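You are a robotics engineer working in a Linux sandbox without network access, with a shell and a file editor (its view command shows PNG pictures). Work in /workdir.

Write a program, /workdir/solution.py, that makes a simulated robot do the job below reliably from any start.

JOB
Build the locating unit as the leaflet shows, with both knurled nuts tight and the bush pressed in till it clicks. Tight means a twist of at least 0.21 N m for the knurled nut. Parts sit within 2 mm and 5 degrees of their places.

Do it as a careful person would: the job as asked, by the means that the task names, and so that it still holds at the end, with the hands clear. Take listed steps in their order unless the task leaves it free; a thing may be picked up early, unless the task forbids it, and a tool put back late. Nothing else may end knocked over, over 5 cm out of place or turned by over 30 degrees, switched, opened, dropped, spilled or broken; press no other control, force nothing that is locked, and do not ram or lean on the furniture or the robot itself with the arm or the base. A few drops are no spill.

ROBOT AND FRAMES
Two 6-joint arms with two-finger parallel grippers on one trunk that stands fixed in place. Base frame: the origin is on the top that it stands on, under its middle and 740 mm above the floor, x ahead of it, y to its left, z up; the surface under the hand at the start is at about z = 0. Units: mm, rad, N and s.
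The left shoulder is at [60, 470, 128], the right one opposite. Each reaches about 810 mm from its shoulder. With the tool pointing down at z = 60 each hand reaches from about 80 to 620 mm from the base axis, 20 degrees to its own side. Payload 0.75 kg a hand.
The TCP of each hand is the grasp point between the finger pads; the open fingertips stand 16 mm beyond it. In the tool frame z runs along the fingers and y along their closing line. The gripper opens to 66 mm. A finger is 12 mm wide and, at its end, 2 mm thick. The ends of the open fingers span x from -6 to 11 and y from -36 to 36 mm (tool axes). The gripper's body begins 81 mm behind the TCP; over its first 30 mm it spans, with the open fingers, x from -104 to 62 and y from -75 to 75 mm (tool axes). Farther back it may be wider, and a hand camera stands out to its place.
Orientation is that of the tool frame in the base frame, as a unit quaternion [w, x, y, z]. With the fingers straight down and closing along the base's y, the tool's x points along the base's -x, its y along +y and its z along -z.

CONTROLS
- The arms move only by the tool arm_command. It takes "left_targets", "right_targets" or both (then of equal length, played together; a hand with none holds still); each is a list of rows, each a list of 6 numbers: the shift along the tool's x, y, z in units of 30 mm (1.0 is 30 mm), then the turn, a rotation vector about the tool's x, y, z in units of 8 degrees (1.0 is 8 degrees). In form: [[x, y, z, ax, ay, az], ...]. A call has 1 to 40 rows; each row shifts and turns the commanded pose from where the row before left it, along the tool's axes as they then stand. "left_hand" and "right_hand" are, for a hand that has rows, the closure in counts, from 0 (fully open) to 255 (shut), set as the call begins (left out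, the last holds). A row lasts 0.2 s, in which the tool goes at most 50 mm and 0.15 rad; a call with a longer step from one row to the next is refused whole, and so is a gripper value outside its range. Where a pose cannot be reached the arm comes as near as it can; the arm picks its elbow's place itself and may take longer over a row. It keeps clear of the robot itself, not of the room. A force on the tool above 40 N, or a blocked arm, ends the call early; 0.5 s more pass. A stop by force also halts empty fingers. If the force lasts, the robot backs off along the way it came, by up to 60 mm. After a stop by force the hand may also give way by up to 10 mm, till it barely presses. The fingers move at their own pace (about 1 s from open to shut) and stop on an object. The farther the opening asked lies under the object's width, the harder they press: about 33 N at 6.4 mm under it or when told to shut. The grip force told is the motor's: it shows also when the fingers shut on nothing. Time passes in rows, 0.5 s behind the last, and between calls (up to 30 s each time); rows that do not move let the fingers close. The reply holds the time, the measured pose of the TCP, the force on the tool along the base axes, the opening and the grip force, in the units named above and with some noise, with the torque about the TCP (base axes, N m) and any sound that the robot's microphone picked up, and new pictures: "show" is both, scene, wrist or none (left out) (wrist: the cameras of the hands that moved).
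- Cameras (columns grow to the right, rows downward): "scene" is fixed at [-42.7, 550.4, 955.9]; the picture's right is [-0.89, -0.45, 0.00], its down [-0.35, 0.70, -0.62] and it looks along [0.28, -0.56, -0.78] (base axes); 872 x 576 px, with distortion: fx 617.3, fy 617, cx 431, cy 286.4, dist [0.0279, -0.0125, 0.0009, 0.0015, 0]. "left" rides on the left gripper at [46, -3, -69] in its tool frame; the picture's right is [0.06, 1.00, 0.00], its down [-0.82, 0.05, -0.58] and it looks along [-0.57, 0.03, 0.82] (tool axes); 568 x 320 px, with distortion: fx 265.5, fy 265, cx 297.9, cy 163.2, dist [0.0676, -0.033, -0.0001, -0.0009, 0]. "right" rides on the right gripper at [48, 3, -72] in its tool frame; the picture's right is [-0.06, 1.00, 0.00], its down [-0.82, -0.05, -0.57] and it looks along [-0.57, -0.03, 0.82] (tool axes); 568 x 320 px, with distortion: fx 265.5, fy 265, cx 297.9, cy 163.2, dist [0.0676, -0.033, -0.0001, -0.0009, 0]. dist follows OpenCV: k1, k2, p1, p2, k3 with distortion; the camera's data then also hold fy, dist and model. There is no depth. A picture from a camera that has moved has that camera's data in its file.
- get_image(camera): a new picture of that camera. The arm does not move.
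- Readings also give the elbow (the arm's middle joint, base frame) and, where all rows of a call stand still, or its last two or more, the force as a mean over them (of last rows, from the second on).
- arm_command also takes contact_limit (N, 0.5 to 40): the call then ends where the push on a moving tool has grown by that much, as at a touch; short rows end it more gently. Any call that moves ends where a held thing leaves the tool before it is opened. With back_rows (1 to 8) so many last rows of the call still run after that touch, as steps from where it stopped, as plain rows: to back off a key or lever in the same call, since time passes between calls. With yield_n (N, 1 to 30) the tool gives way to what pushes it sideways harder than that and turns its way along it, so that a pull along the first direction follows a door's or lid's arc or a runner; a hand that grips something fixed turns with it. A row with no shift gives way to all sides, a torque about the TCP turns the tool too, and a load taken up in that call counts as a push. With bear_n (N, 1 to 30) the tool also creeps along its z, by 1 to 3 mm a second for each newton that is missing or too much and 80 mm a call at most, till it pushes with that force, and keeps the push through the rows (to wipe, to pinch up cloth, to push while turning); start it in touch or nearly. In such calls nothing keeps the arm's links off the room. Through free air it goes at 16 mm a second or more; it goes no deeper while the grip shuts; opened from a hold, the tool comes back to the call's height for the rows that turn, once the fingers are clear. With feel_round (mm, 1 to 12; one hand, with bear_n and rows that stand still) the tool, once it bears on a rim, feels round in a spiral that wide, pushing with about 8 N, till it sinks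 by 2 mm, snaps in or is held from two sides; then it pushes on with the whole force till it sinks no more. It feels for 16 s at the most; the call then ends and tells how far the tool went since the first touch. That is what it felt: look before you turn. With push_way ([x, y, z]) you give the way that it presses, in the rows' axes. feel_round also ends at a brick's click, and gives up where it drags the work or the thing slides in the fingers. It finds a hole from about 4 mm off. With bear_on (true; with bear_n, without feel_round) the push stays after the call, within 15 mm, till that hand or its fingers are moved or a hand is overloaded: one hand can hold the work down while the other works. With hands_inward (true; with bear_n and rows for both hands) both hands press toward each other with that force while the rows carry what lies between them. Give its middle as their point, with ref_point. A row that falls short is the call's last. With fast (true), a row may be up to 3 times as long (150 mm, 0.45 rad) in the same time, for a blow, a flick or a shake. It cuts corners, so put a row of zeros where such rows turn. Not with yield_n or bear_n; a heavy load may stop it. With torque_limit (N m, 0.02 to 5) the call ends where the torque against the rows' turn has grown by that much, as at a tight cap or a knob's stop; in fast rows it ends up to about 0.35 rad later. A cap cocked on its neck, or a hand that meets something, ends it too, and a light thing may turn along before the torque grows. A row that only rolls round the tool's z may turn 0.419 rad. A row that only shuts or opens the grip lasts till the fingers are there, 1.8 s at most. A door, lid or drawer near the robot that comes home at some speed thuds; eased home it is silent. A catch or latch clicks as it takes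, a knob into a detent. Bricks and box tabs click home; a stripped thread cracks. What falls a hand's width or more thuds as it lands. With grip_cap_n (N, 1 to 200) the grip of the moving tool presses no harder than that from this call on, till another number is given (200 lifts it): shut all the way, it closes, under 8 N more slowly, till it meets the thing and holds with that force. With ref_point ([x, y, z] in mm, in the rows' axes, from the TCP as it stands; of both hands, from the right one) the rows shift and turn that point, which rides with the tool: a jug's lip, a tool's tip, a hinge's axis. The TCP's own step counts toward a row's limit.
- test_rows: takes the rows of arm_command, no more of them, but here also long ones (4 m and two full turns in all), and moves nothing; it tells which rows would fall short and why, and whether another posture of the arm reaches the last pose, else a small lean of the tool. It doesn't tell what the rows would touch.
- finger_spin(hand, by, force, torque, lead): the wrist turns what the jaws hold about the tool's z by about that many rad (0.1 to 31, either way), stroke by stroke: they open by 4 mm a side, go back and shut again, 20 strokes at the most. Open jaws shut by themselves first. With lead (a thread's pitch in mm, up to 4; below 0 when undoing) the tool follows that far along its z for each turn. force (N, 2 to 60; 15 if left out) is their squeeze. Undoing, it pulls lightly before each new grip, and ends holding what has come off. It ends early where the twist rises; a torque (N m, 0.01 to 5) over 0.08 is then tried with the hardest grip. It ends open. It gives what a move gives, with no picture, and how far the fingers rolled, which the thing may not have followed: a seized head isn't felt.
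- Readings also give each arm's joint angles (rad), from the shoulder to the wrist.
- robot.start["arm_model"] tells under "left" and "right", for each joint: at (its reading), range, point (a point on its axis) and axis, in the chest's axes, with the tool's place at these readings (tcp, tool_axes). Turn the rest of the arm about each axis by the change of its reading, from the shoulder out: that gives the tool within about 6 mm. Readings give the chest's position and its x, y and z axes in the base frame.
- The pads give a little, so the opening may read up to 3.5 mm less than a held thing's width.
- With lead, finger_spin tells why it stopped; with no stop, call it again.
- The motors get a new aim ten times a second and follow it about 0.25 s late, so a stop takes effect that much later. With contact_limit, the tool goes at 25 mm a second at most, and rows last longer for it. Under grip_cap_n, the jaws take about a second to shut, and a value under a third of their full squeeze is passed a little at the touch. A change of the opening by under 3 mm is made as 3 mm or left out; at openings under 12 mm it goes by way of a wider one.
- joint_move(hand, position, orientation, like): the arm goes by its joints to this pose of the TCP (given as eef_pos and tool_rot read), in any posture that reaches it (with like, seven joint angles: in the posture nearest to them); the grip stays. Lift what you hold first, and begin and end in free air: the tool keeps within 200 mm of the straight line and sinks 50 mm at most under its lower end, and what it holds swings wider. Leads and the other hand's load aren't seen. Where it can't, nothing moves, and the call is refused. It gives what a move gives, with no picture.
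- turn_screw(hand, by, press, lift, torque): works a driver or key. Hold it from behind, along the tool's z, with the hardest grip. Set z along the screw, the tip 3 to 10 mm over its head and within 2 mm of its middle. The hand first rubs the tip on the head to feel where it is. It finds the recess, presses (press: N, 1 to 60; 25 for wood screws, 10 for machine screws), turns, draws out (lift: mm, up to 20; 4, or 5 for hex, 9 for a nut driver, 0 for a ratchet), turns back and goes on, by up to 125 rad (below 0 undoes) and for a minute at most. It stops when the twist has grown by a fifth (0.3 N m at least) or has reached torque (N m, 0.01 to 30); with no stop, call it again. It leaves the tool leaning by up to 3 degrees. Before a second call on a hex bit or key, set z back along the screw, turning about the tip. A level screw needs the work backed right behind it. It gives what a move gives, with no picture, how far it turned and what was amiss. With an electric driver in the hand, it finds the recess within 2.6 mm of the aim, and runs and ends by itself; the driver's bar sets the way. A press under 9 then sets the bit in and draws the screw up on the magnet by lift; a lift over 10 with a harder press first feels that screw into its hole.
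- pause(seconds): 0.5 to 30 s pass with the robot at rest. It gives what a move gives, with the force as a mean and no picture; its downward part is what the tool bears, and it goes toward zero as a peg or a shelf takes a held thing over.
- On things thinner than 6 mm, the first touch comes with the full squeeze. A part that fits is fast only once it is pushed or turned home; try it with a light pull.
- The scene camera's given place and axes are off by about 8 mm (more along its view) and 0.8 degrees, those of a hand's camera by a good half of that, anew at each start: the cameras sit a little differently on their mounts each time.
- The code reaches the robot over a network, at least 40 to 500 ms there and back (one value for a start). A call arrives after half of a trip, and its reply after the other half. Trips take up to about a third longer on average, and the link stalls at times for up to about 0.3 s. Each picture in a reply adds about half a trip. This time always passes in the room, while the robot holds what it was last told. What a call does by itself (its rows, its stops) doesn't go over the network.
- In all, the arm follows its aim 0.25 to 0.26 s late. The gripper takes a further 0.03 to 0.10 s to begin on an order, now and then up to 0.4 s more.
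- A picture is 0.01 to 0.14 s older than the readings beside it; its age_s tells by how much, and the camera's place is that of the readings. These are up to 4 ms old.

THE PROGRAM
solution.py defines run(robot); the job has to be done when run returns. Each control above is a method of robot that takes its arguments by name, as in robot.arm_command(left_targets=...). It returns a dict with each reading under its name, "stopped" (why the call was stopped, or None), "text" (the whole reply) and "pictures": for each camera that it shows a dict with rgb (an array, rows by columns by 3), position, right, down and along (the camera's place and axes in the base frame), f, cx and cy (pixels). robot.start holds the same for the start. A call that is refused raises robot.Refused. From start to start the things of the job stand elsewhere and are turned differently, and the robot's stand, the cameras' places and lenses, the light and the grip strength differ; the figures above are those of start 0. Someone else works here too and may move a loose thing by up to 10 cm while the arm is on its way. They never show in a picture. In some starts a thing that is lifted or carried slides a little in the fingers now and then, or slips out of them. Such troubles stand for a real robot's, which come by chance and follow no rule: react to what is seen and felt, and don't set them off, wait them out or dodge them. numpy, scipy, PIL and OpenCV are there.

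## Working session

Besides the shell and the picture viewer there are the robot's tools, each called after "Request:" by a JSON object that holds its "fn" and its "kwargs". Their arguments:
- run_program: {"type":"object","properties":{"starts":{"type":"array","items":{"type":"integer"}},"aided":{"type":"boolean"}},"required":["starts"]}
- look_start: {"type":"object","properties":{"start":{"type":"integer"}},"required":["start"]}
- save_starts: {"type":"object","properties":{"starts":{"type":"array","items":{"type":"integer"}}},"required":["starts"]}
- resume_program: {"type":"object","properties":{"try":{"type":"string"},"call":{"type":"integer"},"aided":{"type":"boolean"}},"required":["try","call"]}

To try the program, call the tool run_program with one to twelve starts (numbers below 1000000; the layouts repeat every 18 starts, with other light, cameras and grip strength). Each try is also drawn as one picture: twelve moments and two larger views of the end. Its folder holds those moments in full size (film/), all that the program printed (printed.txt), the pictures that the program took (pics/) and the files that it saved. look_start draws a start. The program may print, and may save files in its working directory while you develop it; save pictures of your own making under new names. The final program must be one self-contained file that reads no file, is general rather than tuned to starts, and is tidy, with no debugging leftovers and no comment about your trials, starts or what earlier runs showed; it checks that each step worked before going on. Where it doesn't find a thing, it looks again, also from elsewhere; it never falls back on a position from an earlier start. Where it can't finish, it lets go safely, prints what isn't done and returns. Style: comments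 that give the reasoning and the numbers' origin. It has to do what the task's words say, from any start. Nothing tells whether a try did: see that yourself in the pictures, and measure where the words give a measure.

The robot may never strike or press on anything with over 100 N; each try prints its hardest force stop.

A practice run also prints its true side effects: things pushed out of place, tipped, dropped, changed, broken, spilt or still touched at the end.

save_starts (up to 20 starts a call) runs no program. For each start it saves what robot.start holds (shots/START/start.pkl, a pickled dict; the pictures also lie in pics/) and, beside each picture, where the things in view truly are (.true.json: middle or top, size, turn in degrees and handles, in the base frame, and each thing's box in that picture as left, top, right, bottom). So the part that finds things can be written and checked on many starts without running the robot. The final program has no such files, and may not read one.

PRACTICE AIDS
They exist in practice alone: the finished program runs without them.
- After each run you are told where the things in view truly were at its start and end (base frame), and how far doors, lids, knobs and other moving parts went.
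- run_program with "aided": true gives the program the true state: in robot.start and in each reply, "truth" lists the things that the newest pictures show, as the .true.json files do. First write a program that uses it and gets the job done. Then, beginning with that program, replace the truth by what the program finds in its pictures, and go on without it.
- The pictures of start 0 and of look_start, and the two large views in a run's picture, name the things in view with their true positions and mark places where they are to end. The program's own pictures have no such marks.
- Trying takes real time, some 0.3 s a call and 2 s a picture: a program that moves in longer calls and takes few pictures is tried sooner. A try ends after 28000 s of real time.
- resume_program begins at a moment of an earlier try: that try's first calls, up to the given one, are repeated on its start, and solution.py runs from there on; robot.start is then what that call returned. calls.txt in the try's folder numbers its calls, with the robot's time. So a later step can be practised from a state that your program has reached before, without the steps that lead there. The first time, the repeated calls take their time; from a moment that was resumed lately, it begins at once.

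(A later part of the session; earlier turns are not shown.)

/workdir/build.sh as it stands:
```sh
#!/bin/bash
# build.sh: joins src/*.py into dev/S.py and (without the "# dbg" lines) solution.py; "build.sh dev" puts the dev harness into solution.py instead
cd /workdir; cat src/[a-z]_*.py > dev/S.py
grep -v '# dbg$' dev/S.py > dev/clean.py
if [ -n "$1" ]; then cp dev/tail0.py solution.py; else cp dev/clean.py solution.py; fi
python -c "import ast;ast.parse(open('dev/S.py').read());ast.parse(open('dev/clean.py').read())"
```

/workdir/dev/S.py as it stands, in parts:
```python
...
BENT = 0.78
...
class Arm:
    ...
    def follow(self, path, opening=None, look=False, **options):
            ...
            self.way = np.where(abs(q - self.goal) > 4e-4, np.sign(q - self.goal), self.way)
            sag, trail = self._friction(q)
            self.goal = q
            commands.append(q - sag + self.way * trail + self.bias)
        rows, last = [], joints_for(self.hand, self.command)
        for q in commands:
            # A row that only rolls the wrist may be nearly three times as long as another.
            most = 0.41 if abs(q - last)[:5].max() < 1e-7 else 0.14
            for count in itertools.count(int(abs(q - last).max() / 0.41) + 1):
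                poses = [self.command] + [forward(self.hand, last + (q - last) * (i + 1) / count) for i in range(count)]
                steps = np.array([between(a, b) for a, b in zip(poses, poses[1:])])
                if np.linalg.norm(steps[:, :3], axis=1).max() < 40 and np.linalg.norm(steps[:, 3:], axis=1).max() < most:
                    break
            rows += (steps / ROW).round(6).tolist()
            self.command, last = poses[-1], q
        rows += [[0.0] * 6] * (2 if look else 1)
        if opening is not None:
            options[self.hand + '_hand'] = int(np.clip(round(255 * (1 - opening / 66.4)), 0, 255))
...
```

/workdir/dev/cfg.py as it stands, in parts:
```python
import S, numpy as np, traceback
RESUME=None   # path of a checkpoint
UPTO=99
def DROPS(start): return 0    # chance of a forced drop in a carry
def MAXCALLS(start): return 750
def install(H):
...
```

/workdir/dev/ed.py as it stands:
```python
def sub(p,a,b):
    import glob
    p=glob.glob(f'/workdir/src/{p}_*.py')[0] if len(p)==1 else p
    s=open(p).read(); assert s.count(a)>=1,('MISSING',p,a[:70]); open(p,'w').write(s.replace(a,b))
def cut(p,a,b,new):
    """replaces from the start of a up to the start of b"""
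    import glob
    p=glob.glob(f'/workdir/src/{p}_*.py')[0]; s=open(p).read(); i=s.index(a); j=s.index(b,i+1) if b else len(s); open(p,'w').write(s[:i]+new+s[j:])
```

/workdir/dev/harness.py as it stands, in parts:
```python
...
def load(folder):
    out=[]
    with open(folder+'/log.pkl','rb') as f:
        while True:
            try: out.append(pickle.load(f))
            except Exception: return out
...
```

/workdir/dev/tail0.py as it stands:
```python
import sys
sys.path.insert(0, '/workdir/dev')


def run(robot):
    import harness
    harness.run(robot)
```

View /workdir/runs/023_start71/film.png

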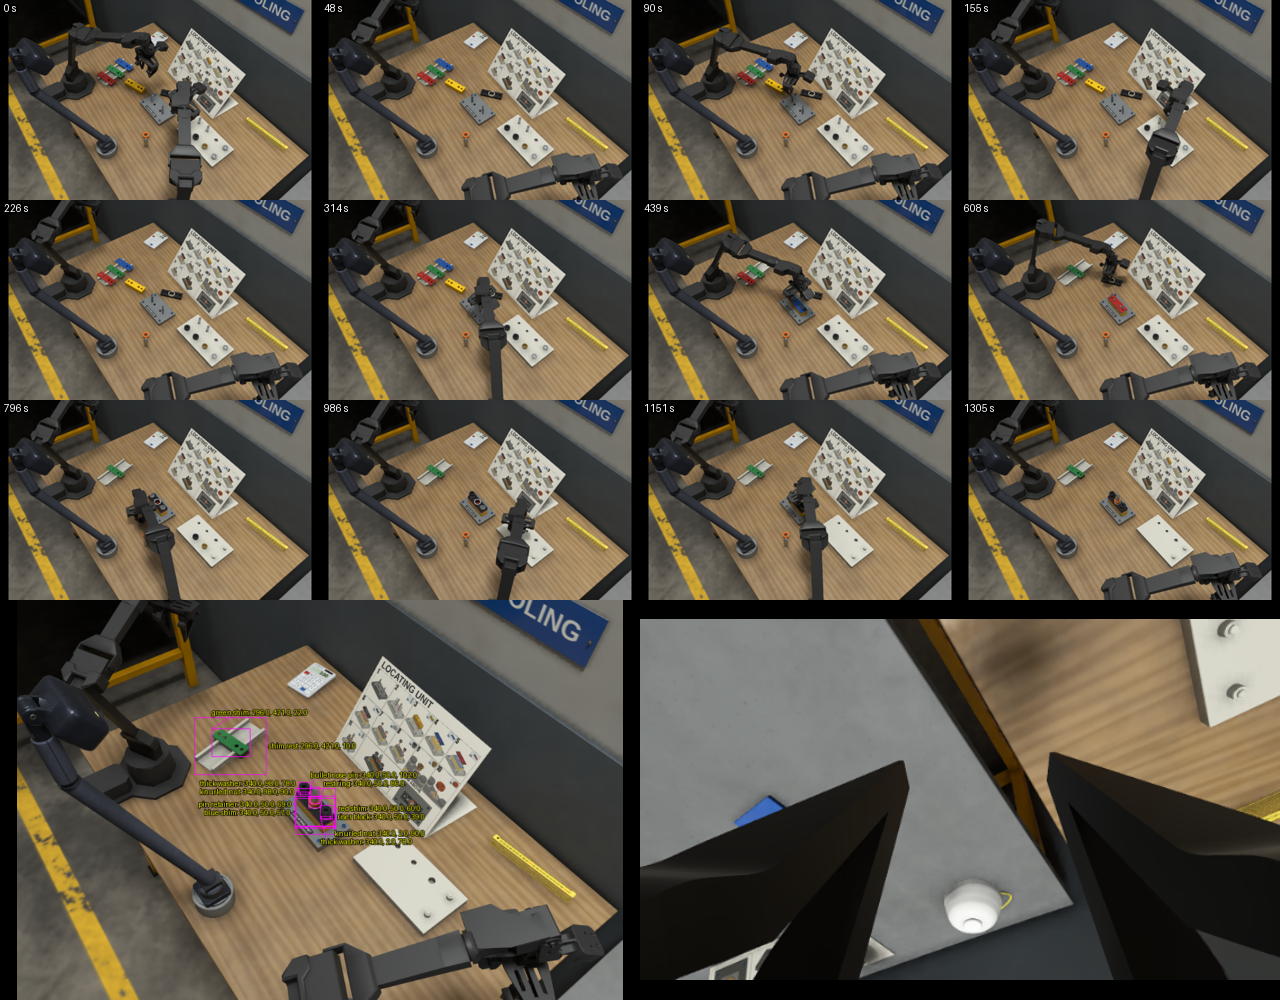

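```bash
cd /workdir; cp solution.py tmp/solution_023.py
ls runs/023_start71; grep -n -i "force\|stop" runs/023_start71/calls.txt | head; grep -n -A22 "checkpoint retainer" runs/021_start53/verbose.txt | cut -c1-220; cat dev/lg.py
```

```text
calls.txt
film
film.png
pics
printed.txt
solution.py
83:[159 467s] == checkpoint retainer
84-[159 467s]   retainer: left arm, lean 0, cost 0.4, shift 0.0 
85-[168 488s]    !! arm_command stopped in row 3 (left hand): the force on the tool passed its limit at 40 N (the readings are from after the stop); the commanded pose is now the measured one stopped in row 3 (left hand)
86-[168 488s] retainer: the left arm was stopped: stopped in row 3 (left hand): the force on the tool passed its limit at 40 N (the readings are from after the stop); the commanded pose is now the measured one
87-[171 493s]    !! arm_command stopped in row 4 (left hand): the force on the tool passed its limit at 40 N (the readings are from after the stop); the commanded pose is now the measured one stopped in row 4 (left hand)
88-[171 493s] retainer: the left arm was stopped: stopped in row 4 (left hand): the force on the tool passed its limit at 40 N (the readings are from after the stop); the commanded pose is now the measured one
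89-[174 497s]    !! arm_command stopped in row 3 (left hand): the force on the tool passed its limit at 40 N (the readings are from after the stop); the commanded pose is now the measured one stopped in row 3 (left hand)
90-[174 497s] retainer: the left arm was stopped: stopped in row 3 (left hand): the force on the tool passed its limit at 40 N (the readings are from after the stop); the commanded pose is now the measured one
91-[177 504s]     SLID 0 [ 0.11 -0.03  0.79 -0.    0.08 -0.  ] rims 0.47 -> 0.80 q 0.80 seen 0.80
92-[181 512s]   retainer: left arm, lean 0, cost 0.1, shift 0.0 
93-[191 536s]     over the seat, off by [-0.36 -0.22 -3.73] mm [-0.46  0.17 -0.03] deg [0. 0.]
94-[192 537s]     lowered to 85.0, lag -1.42, off [-0.96  0.46] [4.8, -8.4, 0.9]
95-[193 539s]     lowered to 75.0, lag 1.76, off [-0.65  0.7 ] [2.9, -3.4, 1.7]
96-[194 541s]     lowered to 65.0, lag 3.04, off [-1.16  0.41] [2.0, -4.4, 2.4]
97-[195 542s]     lowered to 60.5, lag 2.63, off [-0.36  0.79] [2.6, -2.8, 1.8]
98-[196 543s]     end: part at [-0.31  0.35  0.51  0.01 -0.   -0.  ]
99-[198 547s]     seated at [ 0.14 -0.31 -0.15] [ 0.7  0.1 -0. ]
100-[198 547s]    TRUTH retainer ([340.0, 50.0, 69.0], -90.0, 0, [62.0, 76.0]) seat [340.7  50.3  61.7]
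101-[198 547s] == checkpoint washer
102-[198 547s]   washer: right arm, lean -25, cost 3.7, shift 0.0 
103-[210 587s]     over the seat, off by [-0.62 -0.01 -0.09] mm [-0.06 -0.2  -0.01] deg [0. 0.]
104-[211 589s]     lowered to 85.5, lag 2.54, off [-1.25  0.08] [5.4, 11.4, 13.9]
105-[212 590s]     end: part at [-0.44 -0.08 10.23  0.   -0.    0.  ]
import sys,glob; sys.path.insert(0,'/workdir/dev')
import harness as H, numpy as np,re
# lg.py RUN from to hand [kind]
L=H.load(glob.glob(f'/workdir/runs/{sys.argv[1]}*')[0]); a,b,h=int(sys.argv[2]),int(sys.argv[3]),sys.argv[4]
for n,name,kw,r in L:
    if a<=n<=b:
        k={x:(len(y) if 'targets' in x else y) for x,y in kw.items() if x not in('show','like','position','orientation','hand')}
        if isinstance(r,str): print(n,name,k,r); continue
        if h+'_eef_pos' not in r: print(n,name,r['text'][:200]); continue
        odd=[l for l in r['text'].split('\n') if not re.match(r'(time_s|left|right|chest|truth)',l)]
        T=r.get('truth') or []; T=T.get('things',[]) if isinstance(T,dict) else T
        t=[(t['centre'],t['yaw'],t['tilt']) for t in T if len(sys.argv)>5 and sys.argv[5] in t['name']]
        print(n,'%.0f'%r['time_s'],name[:8],list(k.values()),r[h+'_eef_pos'],'F',r[h+'_contact_force'],'T',r[h+'_wrist_torque'],'w',r[h+'_width'],r[h+'_finger_force'],'q6',r[h+'_joint angles'][6],' / '.join(odd)[:230],t or '')
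```

```bash
cd /workdir; export OMP_NUM_THREADS=1 OPENBLAS_NUM_THREADS=1; export PYTHONPATH=$PYTHONPATH:/workdir/dev; python dev/lg.py 021_start53 160 182 left retainer | cut -c1-250; python - <<'E'
import harness as H,glob
L=H.load('/workdir/runs/021_start53')
for n,name,kw,r in L:
    if 160<=n<=178 and 'left_joint angles' in r: print(n,r['left_joint angles'],r['left_elbow'])
E
sed -n 195,235p runs/023_start71/calls.txt | cut -c1-150
```

```text
160 471 arm_comm [12, 40] [472.0, 85.0, 109.8] F [-21.5, 18.8, -6.6] T [-0.04, -0.22, -0.05] w 55.8 0.0 q6 -0.103  [([468.0, 87.0, 7.0], -51.0, 0)]
161 475 arm_comm [12] [472.9, 86.2, 61.2] F [5.0, -4.6, 5.8] T [0.1, 0.28, 0.01] w 55.8 0.1 q6 -0.108  [([468.0, 87.0, 7.0], -51.0, 0)]
162 478 arm_comm [14] [469.8, 86.4, 28.6] F [4.4, -4.3, 5.4] T [0.14, 0.26, 0.04] w 55.8 0.0 q6 -0.106  [([468.0, 87.0, 7.0], -51.0, 0)]
163 480 arm_comm [4] [469.8, 86.0, 20.0] F [2.7, -2.9, 4.2] T [0.19, 0.28, -0.01] w 55.8 0.1 q6 -0.106  [([468.0, 87.0, 7.0], -51.0, 0)]
164 482 arm_comm [1, 255] [469.8, 85.6, 19.3] F [6.1, -6.4, 9.2] T [0.26, 0.54, -0.1] w 39.7 33.2 q6 -0.106  [([468.0, 87.0, 7.0], -52.0, 0)]
165 482 arm_comm [1] [469.8, 85.6, 19.3] F [6.1, -5.6, 8.2] T [0.27, 0.53, -0.03] w 39.7 32.9 q6 -0.106  [([468.0, 87.0, 7.0], -52.0, 0)]
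166 485 arm_comm [10] [472.0, 87.5, 39.1] F [-6.0, 3.7, -11.8] T [-0.21, -0.26, 0.01] w 39.7 32.6 q6 -0.106  [([471.0, 89.0, 27.0], -51.0, 1)]
167 487 arm_comm [5] [471.2, 88.5, 53.8] F [-0.9, 0.4, -13.2] T [-0.19, -0.2, 0.02] w 39.7 32.8 q6 -0.106  [([470.0, 90.0, 41.0], -51.0, 1)]
168 488 arm_comm [10] [457.5, 95.5, 50.3] F [-16.5, 16.1, -4.2] T [0.1, 0.04, -0.05] w 39.7 32.9 q6 -0.141 stops so far: 1, the hardest at 40 N / stopped in row 3 (left hand): the force on the tool passed its limit at 40 N (the readings are from afte
169 490 arm_comm [8] [459.4, 94.7, 78.9] F [-7.1, 7.3, -12.4] T [-0.18, -0.28, 0.02] w 39.7 32.6 q6 -0.134 stops so far: 1, the hardest at 40 N [([458.0, 97.0, 68.0], -53.0, 8)]
170 491 joint_mo [] [458.5, 95.7, 71.7] F [5.5, -3.8, 2.3] T [0.16, 0.19, -0.01] w 39.7 32.8 q6 -0.134 stops so far: 1, the hardest at 40 N [([457.0, 98.0, 60.0], -53.0, 9)]
171 493 arm_comm [14] [460.4, 113.6, 57.2] F [-19.3, 17.4, -8.1] T [-0.16, -0.17, -0.04] w 39.7 32.9 q6 -0.164 stops so far: 2, the hardest at 40 N / stopped in row 4 (left hand): the force on the tool passed its limit at 40 N (the readings are from 
172 495 arm_comm [8] [459.9, 112.8, 84.1] F [-7.4, 6.3, -11.6] T [-0.15, -0.29, -0.03] w 39.7 32.7 q6 -0.164 stops so far: 2, the hardest at 40 N [([458.0, 115.0, 73.0], -54.0, 11)]
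173 496 joint_mo [] [459.0, 113.7, 76.2] F [1.1, -1.9, 0.2] T [0.16, 0.21, 0.04] w 39.7 32.5 q6 -0.164 stops so far: 2, the hardest at 40 N [([457.0, 116.0, 65.0], -54.0, 12)]
174 497 arm_comm [13] [458.3, 128.4, 50.9] F [-16.0, 14.2, -7.1] T [-0.18, -0.18, -0.06] w 39.7 32.8 q6 -0.188 stops so far: 3, the hardest at 40 N / stopped in row 3 (left hand): the force on the tool passed its limit at 40 N (the readings are from 
175 500 arm_comm [9] [457.0, 127.4, 76.5] F [-2.5, 2.5, -12.6] T [-0.13, -0.33, -0.04] w 39.7 32.7 q6 -0.187 stops so far: 3, the hardest at 40 N [([455.0, 130.0, 66.0], -54.0, 14)]
176 501 joint_mo [] [456.8, 127.8, 69.8] F [3.8, -2.8, 1.8] T [0.09, 0.1, -0.05] w 39.7 32.9 q6 -0.187 stops so far: 3, the hardest at 40 N [([454.0, 131.0, 59.0], -54.0, 14)]
177 504 arm_comm [13] [433.7, 233.1, 42.3] F [15.8, -9.7, -6.3] T [0.11, 0.25, 0.04] w 39.7 32.5 q6 -0.333 stops so far: 3, the hardest at 40 N [([433.0, 235.0, 31.0], -54.0, 5)]
178 507 arm_comm [10] [435.3, 234.3, 24.7] F [1.5, -1.7, 1.6] T [0.09, 0.31, 0.05] w 39.7 33.1 q6 -0.367 stops so far: 3, the hardest at 40 N [([435.0, 235.0, 13.0], -54.0, 0)]
179 509 arm_comm [6] [435.0, 234.5, 18.6] F [3.8, -1.5, 10.8] T [0.25, 0.68, -0.04] w 39.7 33.5 q6 -0.368 stops so far: 3, the hardest at 40 N [([434.0, 236.0, 7.0], -54.0, 0)]
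180 510 arm_comm [1, 55] [434.8, 234.6, 17.4] F [-5.5, 3.8, 3.5] T [-0.08, -0.09, 0.01] w 51.7 0.1 q6 -0.368 stops so far: 3, the hardest at 40 N [([434.0, 236.0, 7.0], -54.0, 0)]
181 512 arm_comm [8] [434.7, 234.7, 56.1] F [-1.1, 0.6, -8.8] T [-0.24, -0.22, -0.02] w 51.7 0.0 q6 -0.349 stops so far: 3, the hardest at 40 N [([434.0, 236.0, 7.0], -54.0, 0)]
182 514 arm_comm [5, 40] [434.0, 234.6, 108.2] F [-1.0, 1.0, -8.0] T [-0.21, -0.22, 0.03] w 55.7 0.0 q6 -0.335 stops so far: 3, the hardest at 40 N [([434.0, 236.0, 7.0], -54.0, 0)]
160 [0.745, 0.796, 0.0, 0.728, 0.019, 1.576, -0.103] [248.1, 296.0, 295.0]
161 [0.744, 0.843, 0.0, 0.801, 0.017, 1.492, -0.108] [254.0, 292.1, 283.0]
162 [0.745, 0.853, 0.0, 0.892, 0.019, 1.393, -0.106] [255.1, 290.2, 279.9]
163 [0.745, 0.862, 0.0, 0.902, 0.019, 1.372, -0.106] [256.1, 289.0, 278.1]
164 [0.747, 0.864, 0.0, 0.904, 0.019, 1.37, -0.106] [256.1, 289.0, 278.1]
165 [0.747, 0.864, 0.0, 0.904, 0.019, 1.37, -0.106] [256.1, 289.0, 278.1]
166 [0.744, 0.862, 0.0, 0.84, 0.016, 1.449, -0.106] [255.8, 290.1, 278.2]
167 [0.742, 0.859, 0.0, 0.799, 0.016, 1.504, -0.106] [256.0, 290.0, 278.9]
168 [0.749, 0.824, 0.0, 0.874, 0.016, 1.504, -0.141] [251.1, 292.1, 288.0]
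169 [0.749, 0.826, 0.0, 0.778, 0.017, 1.6, -0.134] [251.0, 293.0, 288.0]
170 [0.749, 0.838, 0.0, 0.778, 0.017, 1.604, -0.134] [253.1, 291.0, 284.1]
171 [0.721, 0.798, 0.0, 0.904, 0.016, 1.529, -0.164] [252.1, 300.8, 294.8]
172 [0.723, 0.799, 0.0, 0.81, 0.017, 1.635, -0.164] [253.2, 300.1, 294.2]
173 [0.723, 0.817, 0.0, 0.806, 0.017, 1.639, -0.164] [255.0, 299.1, 290.0]
174 [0.702, 0.799, 0.0, 0.925, 0.017, 1.56, -0.188] [255.8, 303.9, 295.1]
175 [0.705, 0.798, 0.0, 0.843, 0.017, 1.656, -0.187] [255.0, 304.0, 295.1]
176 [0.705, 0.812, 0.0, 0.843, 0.017, 1.656, -0.187] [257.1, 302.2, 292.1]
177 [0.559, 0.421, 0.0, 1.62, 0.016, 1.11, -0.333] [210.1, 376.1, 378.1]
178 [0.543, 0.4, 0.0, 1.723, 0.051, 0.939, -0.367] [207.0, 380.9, 381.2]
195 576.2 s arm_command
196 577.8 s arm_command
197 579.5 s arm_command
198 580.5 s arm_command
199 583.3 s arm_command
200 585.2 s arm_command
201 586.8 s arm_command
202 589.4 s arm_command
203 590.5 s joint_move
204 591.9 s arm_command
205 594.5 s arm_command
206 595.6 s joint_move
207 599.2 s arm_command
208 602.7 s arm_command
209 604.8 s arm_command
210 606.0 s arm_command
211 608.4 s arm_command
212 610.2 s arm_command
213 613.8 s arm_command
214 617.8 s arm_command
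215 619.4 s arm_command
216 621.1 s arm_command
217 622.1 s arm_command
218 624.9 s arm_command
219 626.8 s arm_command
220 630.0 s arm_command
221 633.3 s arm_command
222 636.6 s arm_command
223 638.7 s arm_command
224 640.5 s arm_command
225 642.4 s arm_command
226 643.9 s arm_command
227 645.1 s arm_command
228 646.6 s arm_command
229 649.2 s arm_command
230 656.8 s arm_command
231 661.0 s arm_command
232 664.5 s arm_command
233 668.4 s arm_command
234 670.0 s arm_command
235 671.4 s arm_command
```

```bash
cd /workdir; export OMP_NUM_THREADS=1 OPENBLAS_NUM_THREADS=1; export PYTHONPATH=$PYTHONPATH:/workdir/dev; python - <<'E'
from ed import *
sub('e',"""            for count in itertools.count(int(abs(q - last).max() / 0.41) + 1):
""","""            # A nearly straight elbow has to move slowly, or its drag reads as a force that stops the arm.
            slow = abs(q - last)[2] / 0.025 if min(q[2], last[2]) < BENT + 0.3 else 0
            for count in itertools.count(int(max(abs(q - last).max() / 0.41, slow)) + 1):
""")
sub('/workdir/dev/cfg.py',"RESUME=None ","RESUME='/workdir/runs/021_start53/ck/159.pkl' ")
sub('/workdir/dev/cfg.py',"UPTO=99","UPTO=6")
E
./build.sh dev; ls runs/021_start53/ck; sed -n 1,200p dev/harness.py
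```

```text
101.pkl
134.pkl
159.pkl
198.pkl
214.pkl
232.pkl
307.pkl
418.pkl
44.pkl
461.pkl
477.pkl
497.pkl
62.pkl
79.pkl
"""dev harness: logs every call, draws overlays, keeps checkpoints for resume_program"""
import os, re, sys, time, pickle, traceback, builtins
os.environ['OMP_NUM_THREADS']='1'
import numpy as np, cv2
import S, dbg, cfg
cv2.setNumThreads(1)
try:
    import threadpoolctl; threadpoolctl.threadpool_limits(1)
except Exception: pass
G=dict(n=0,job=None,view=None,truth={},t=0,out='.')
def pack(r):
    r=dict(r)
    if 'pictures' in r: r['pictures']={k:dict(p,rgb=cv2.imencode('.png',p['rgb'])[1]) for k,p in r['pictures'].items()}
    return r
def unpack(r):
    r=dict(r)
    if 'pictures' in r: r['pictures']={k:dict(p,rgb=cv2.imdecode(p['rgb'],1)) for k,p in r['pictures'].items()}
    return r
def load(folder):
    out=[]
    with open(folder+'/log.pkl','rb') as f:
        while True:
            try: out.append(pickle.load(f))
            except Exception: return out
def flush_view():
    if G['view'] is None or G['job'] is None: return
    n,v=G['view']; G['view']=None; W=G['job'].world; cam=v.camera.pose; items=[]
    for t in W.things:
        if t.kind and len(t.shape.fixed_edges): items.append((t.shape,S.inverse(cam)@t.pose,(0,255,0) if t.parent is not None and t.parent.kind is None else (255,0,255),W.solids(cam,[t])))
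    im=dbg.overlay(S,v,items,2); cv2.putText(im,str(n),(6,24),0,.8,(255,255,0),2)
    os.makedirs(G['out']+'/ov',exist_ok=True); cv2.imwrite(f"{G['out']}/ov/{n:04d}.jpg",im[:,:,::-1],[1,88])
class Proxy:
    def __init__(s,robot):
        s._r=robot; s.start=robot.start; s.Refused=robot.Refused; s._f=open('log.pkl','ab'); s._log('start',{},robot.start)
    def _log(s,name,kw,r):
        pickle.dump((G['n'],name,kw,pack(r) if isinstance(r,dict) else r),s._f); s._f.flush()
        if isinstance(r,dict):
            G['t']=r.get('time_s',G['t']); G['last']=r
            if r.get('truth'): G['truth']=r['truth']
    def __getattr__(s,name):
        def call(**kw):
            flush_view(); G['n']+=1
            try: r=getattr(s._r,name)(**kw)
            except s.Refused as e: s._log(name,kw,str(e)); print('REFUSED',name,e); raise
            s._log(name,kw,r)
            odd=[l for l in r['text'].split('\n') if not re.match(r'(time_s|left|right|chest|truth|stops so far)',l)]
            if (odd or r.get('stopped')) and name!='test_rows': print('   !!',name,r.get('stopped'),' / '.join(odd)[:400])
            return r
        return call
    def __reduce__(s): return (type(None),())
class Replay(Proxy):
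    def __init__(s,log,n=0):
        s._l={e[0]:e for e in log}; s.start=unpack(log[0][3]); s.Refused=type('Refused',(Exception,),{}); G['n']=n
    def __getattr__(s,name):
        def call(**kw):
            flush_view(); G['n']+=1
            if G['n'] not in s._l or s._l[G['n']][1]!=name: raise SystemExit(f"replay ends at {G['n']}")
            r=s._l[G['n']][3]
            if isinstance(r,str): raise s.Refused(r)
            if kw.get('show')=='wrist' and not r['pictures']: raise SystemExit(f"replay diverges at {G['n']}")
            G['t']=r.get('time_s',G['t']); G['last']=r
            if r.get('truth'): G['truth']=r['truth']
            return unpack(r)
        return call
def checkpoint(tag):
    job=G['job']; os.makedirs(G['out']+'/ck',exist_ok=True)
    for a in job.arms: a.reply={k:v for k,v in a.reply.items() if k!='pictures'}
    pickle.dump(job,open(f"{G['out']}/ck/{G['n']}.pkl",'wb')); print('== checkpoint',tag)
def fresh(t):
    sh=t.shape
    if sh.by_hue: return S.ON_WOOD[S.TOPPLED[t.kind][0]]
    if isinstance(sh,S.Toppled): return min(S.TOPPLED[t.kind],key=lambda x:abs(x.own[2,2]-sh.own[2,2]))
    if t.kind=='dowel' and t.parent is None and abs(t.pose[2,3]-5)<2: return S.KEPT['dowel','board'][0]
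    return S.SHAPES[t.kind]
def restore(path,robot):
    job=pickle.load(open(path,'rb'))
    for a in job.arms: a.robot=robot
    for t in job.world.things:
        if t.kind: t.shape=fresh(t)
    G['job']=job; return job
def truth_of(kind):
    T=G['truth']; T=T.get('things',[]) if isinstance(T,dict) else T
    return [(t['centre'],t['yaw'],t['tilt'],t['foot_top_z']) for t in T if t['name']==dbg.NAMES.get(kind,kind)]
def report(job,start):
    T=dbg.truths(start%18); out=[]
    for t in job.world.things:
        if t.kind and t.kind!='rails':
            tt=T.get(dbg.NAMES.get(t.kind,t.kind))
            e=min((t.pose[:3,3]-(*x['centre'][:2],x['foot_top_z'][0]) for x in tt),key=np.linalg.norm) if tt else None
            out.append(f"{t.kind}{'@' if e is None else ' '}{','.join('%.0f'%x for x in (t.pose[:3,3] if e is None else e))}")
    print(' ',' | '.join(out),'MISSING',job.missing(S.WANTED))
    for a in job.arms: print(' ',a.hand,np.degrees(a.joints.offsets).round(1),a.camera.local[:3,3].round(1))
def install():
    if G.get('installed'): return
    G['installed']=True
    real=builtins.print
    vf=open(G['out']+'/verbose.txt','a')
    def stamped(*a,**k):
        s=' '.join(map(str,a)); real(f"[{G['n']} {G['t']:.0f}s]",s,file=vf,flush=True)
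        if G.get('loud') or not s.startswith((' ','==')): real(f"[{G['n']}]",s[:200 if 'Traceback' not in s else 3000],flush=True)
    S.print=stamped; globals()['print']=stamped
    view=S.Arm._view
    def _view(s,r): v=view(s,r); G['view']=(G['n'],v); return v
    S.Arm._view=_view
    init=S.Job.__init__
    def _init(s,r): init(s,r); G['job']=s
    S.Job.__init__=_init
    cfg.install(sys.modules[__name__])
def run(robot):
    install(); G['start']=int(os.getcwd().split('start')[-1].split('_')[0]); t0=time.process_time()
    try: cfg.main(sys.modules[__name__],Proxy(robot))
    except Exception: print(traceback.format_exc())
    flush_view(); print('cpu %.0f s'%(time.process_time()-t0))
```

Request:
{"fn": "resume_program", "kwargs": {"try": "021_start53", "call": 159, "aided": true}}

```text
start 53: the program ran to its end; ended at 511 s after 18 calls; force stops 0; side effects: none; picture: runs/024_start53/film.png
truly, at the start (base frame, mm): riser block middle [328.0, 253.0, 15.0], turned 108.0 degrees; blue shim middle [369.0, 438.0, 23.0], turned -77.0 degrees; red shim middle [223.0, 404.0, 22.0], turned -77.0 degrees; pin retainer middle [468.0, 87.0, 7.0], turned -51.0 degrees; dowel middle [458.0, -157.0, 38.0], turned 91.0 degrees; thick washer middle [462.0, -342.0, 36.0], turned 91.0 degrees; dowel middle [459.0, -217.0, 38.0], turned 91.0 degrees; thick washer middle [387.0, -343.0, 36.0], turned 91.0 degrees; rest ring middle [197.0, -46.0, 6.0], turned 1.0 degrees; bullet nose pin middle [165.0, -96.0, 37.0], turned -43.0 degrees; knurled nut middle [383.0, -148.0, 32.0], turned 91.0 degrees; knurled nut middle [384.0, -213.0, 32.0], turned 91.0 degrees; pin bush middle [385.0, -278.0, 31.0], turned 91.0 degrees; parts board middle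 [420.0, -243.0, 19.0], turned -89.0 degrees; leaflet middle [646.0, 33.0, 133.0], turned -93.0 degrees; green shim middle [296.0, 421.0, 22.0], turned -77.0 degrees
truly, at the end (base frame, mm): riser block middle [340.0, 50.0, 39.0], turned 90.0 degrees; blue shim middle [340.0, 50.0, 57.0], turned -90.0 degrees; red shim middle [340.0, 50.0, 61.0], turned -90.0 degrees; pin retainer middle [340.0, 50.0, 69.0], turned -90.0 degrees; dowel middle [340.0, 76.0, 37.0], turned 143.0 degrees; thick washer middle [462.0, -342.0, 36.0], turned 91.0 degrees; dowel middle [340.0, 24.0, 37.0], turned -37.0 degrees; thick washer middle [387.0, -343.0, 36.0], turned 91.0 degrees; rest ring middle [197.0, -46.0, 6.0], turned 1.0 degrees; bullet nose pin middle [165.0, -96.0, 37.0], turned -43.0 degrees; knurled nut middle [383.0, -148.0, 32.0], turned 91.0 degrees; knurled nut middle [384.0, -213.0, 32.0], turned 91.0 degrees; pin bush middle [385.0, -278.0, 31.0], turned 91.0 degrees; leaflet middle [646.0, 33.0, 133.0], turned -93.0 degrees; parts board middle [420.0, -243.0, 19.0], turned -89.0 degrees; green shim middle [296.0, 421.0, 22.0], turned -77.0 degrees
[177] Traceback (most recent call last):
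  File "/workdir/dev/harness.py", line 111, in run
    try: cfg.main(sys.modules[__name__],Proxy(robot))
         ~~~~~~~~^^^^^^^^^^^^^^^^^^^^^^^^^^^^^^^^^^^^
  File "/workdir/dev/cfg.py", line 39, in main
    if not step.done: job.do(step)
                      ~~~~~~^^^^^^
  File "/workdir/dev/cfg.py", line 14, in _do
    H.checkpoint(step.kind); do(s,step)
                             ~~^^^^^^^^
  File "/workdir/dev/S.py", line 2036, in do
    return self.finish(step, arm)
           ~~~~~~~~~~~^^^^^^^^^^^
  File "/workdir/dev/S.py", line 2005, in finish
    self.check_seat(step, arm and self.withdraw(arm, arm.grip.width + 12, look=True))
    ~~~~~~~~~~~~~~~^^^^^^^^^^^^^^^^^^^^^^^^^^^^^^^^^^^^^^^^^^^^^^^^^^^^^^^^^^^^^^^^^^
  File "/workdir/dev/S.py", line 1843, in check_seat
    part, rise = step.part, self.rise_of(step, view)
                            ~~~~~~~~~~~~^^^^^^^^^^^^
  File "/workdir/dev/S.py", line 1829, in rise_of
    self.world.put(part, step.seat, step.play, self.base)
                                    ^^^^^^^^^
AttributeError: 'Step' object has no attribute 'play'

[177] cpu 3 s
```

```bash
cd /workdir; export OMP_NUM_THREADS=1 OPENBLAS_NUM_THREADS=1; export PYTHONPATH=$PYTHONPATH:/workdir/dev; python - <<'E'
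from ed import *
sub('/workdir/dev/cfg.py',"RESUME='/workdir/runs/021_start53/ck/159.pkl' ","RESUME=None ")
sub('/workdir/dev/cfg.py',"UPTO=6","UPTO=99")
sub('/workdir/dev/cfg.py',"def DROPS(start): return 0 ","def DROPS(start): return 0.1 ")
sub('/workdir/dev/cfg.py',"return 750","return 800")
E
./build.sh dev; cp dev/S.py runs/025_S.py; cp dev/cfg.py runs/025_cfg.py; mkdir -p tmp/src_025; cp src/*.py tmp/src_025/
```

```text
(no output)
```

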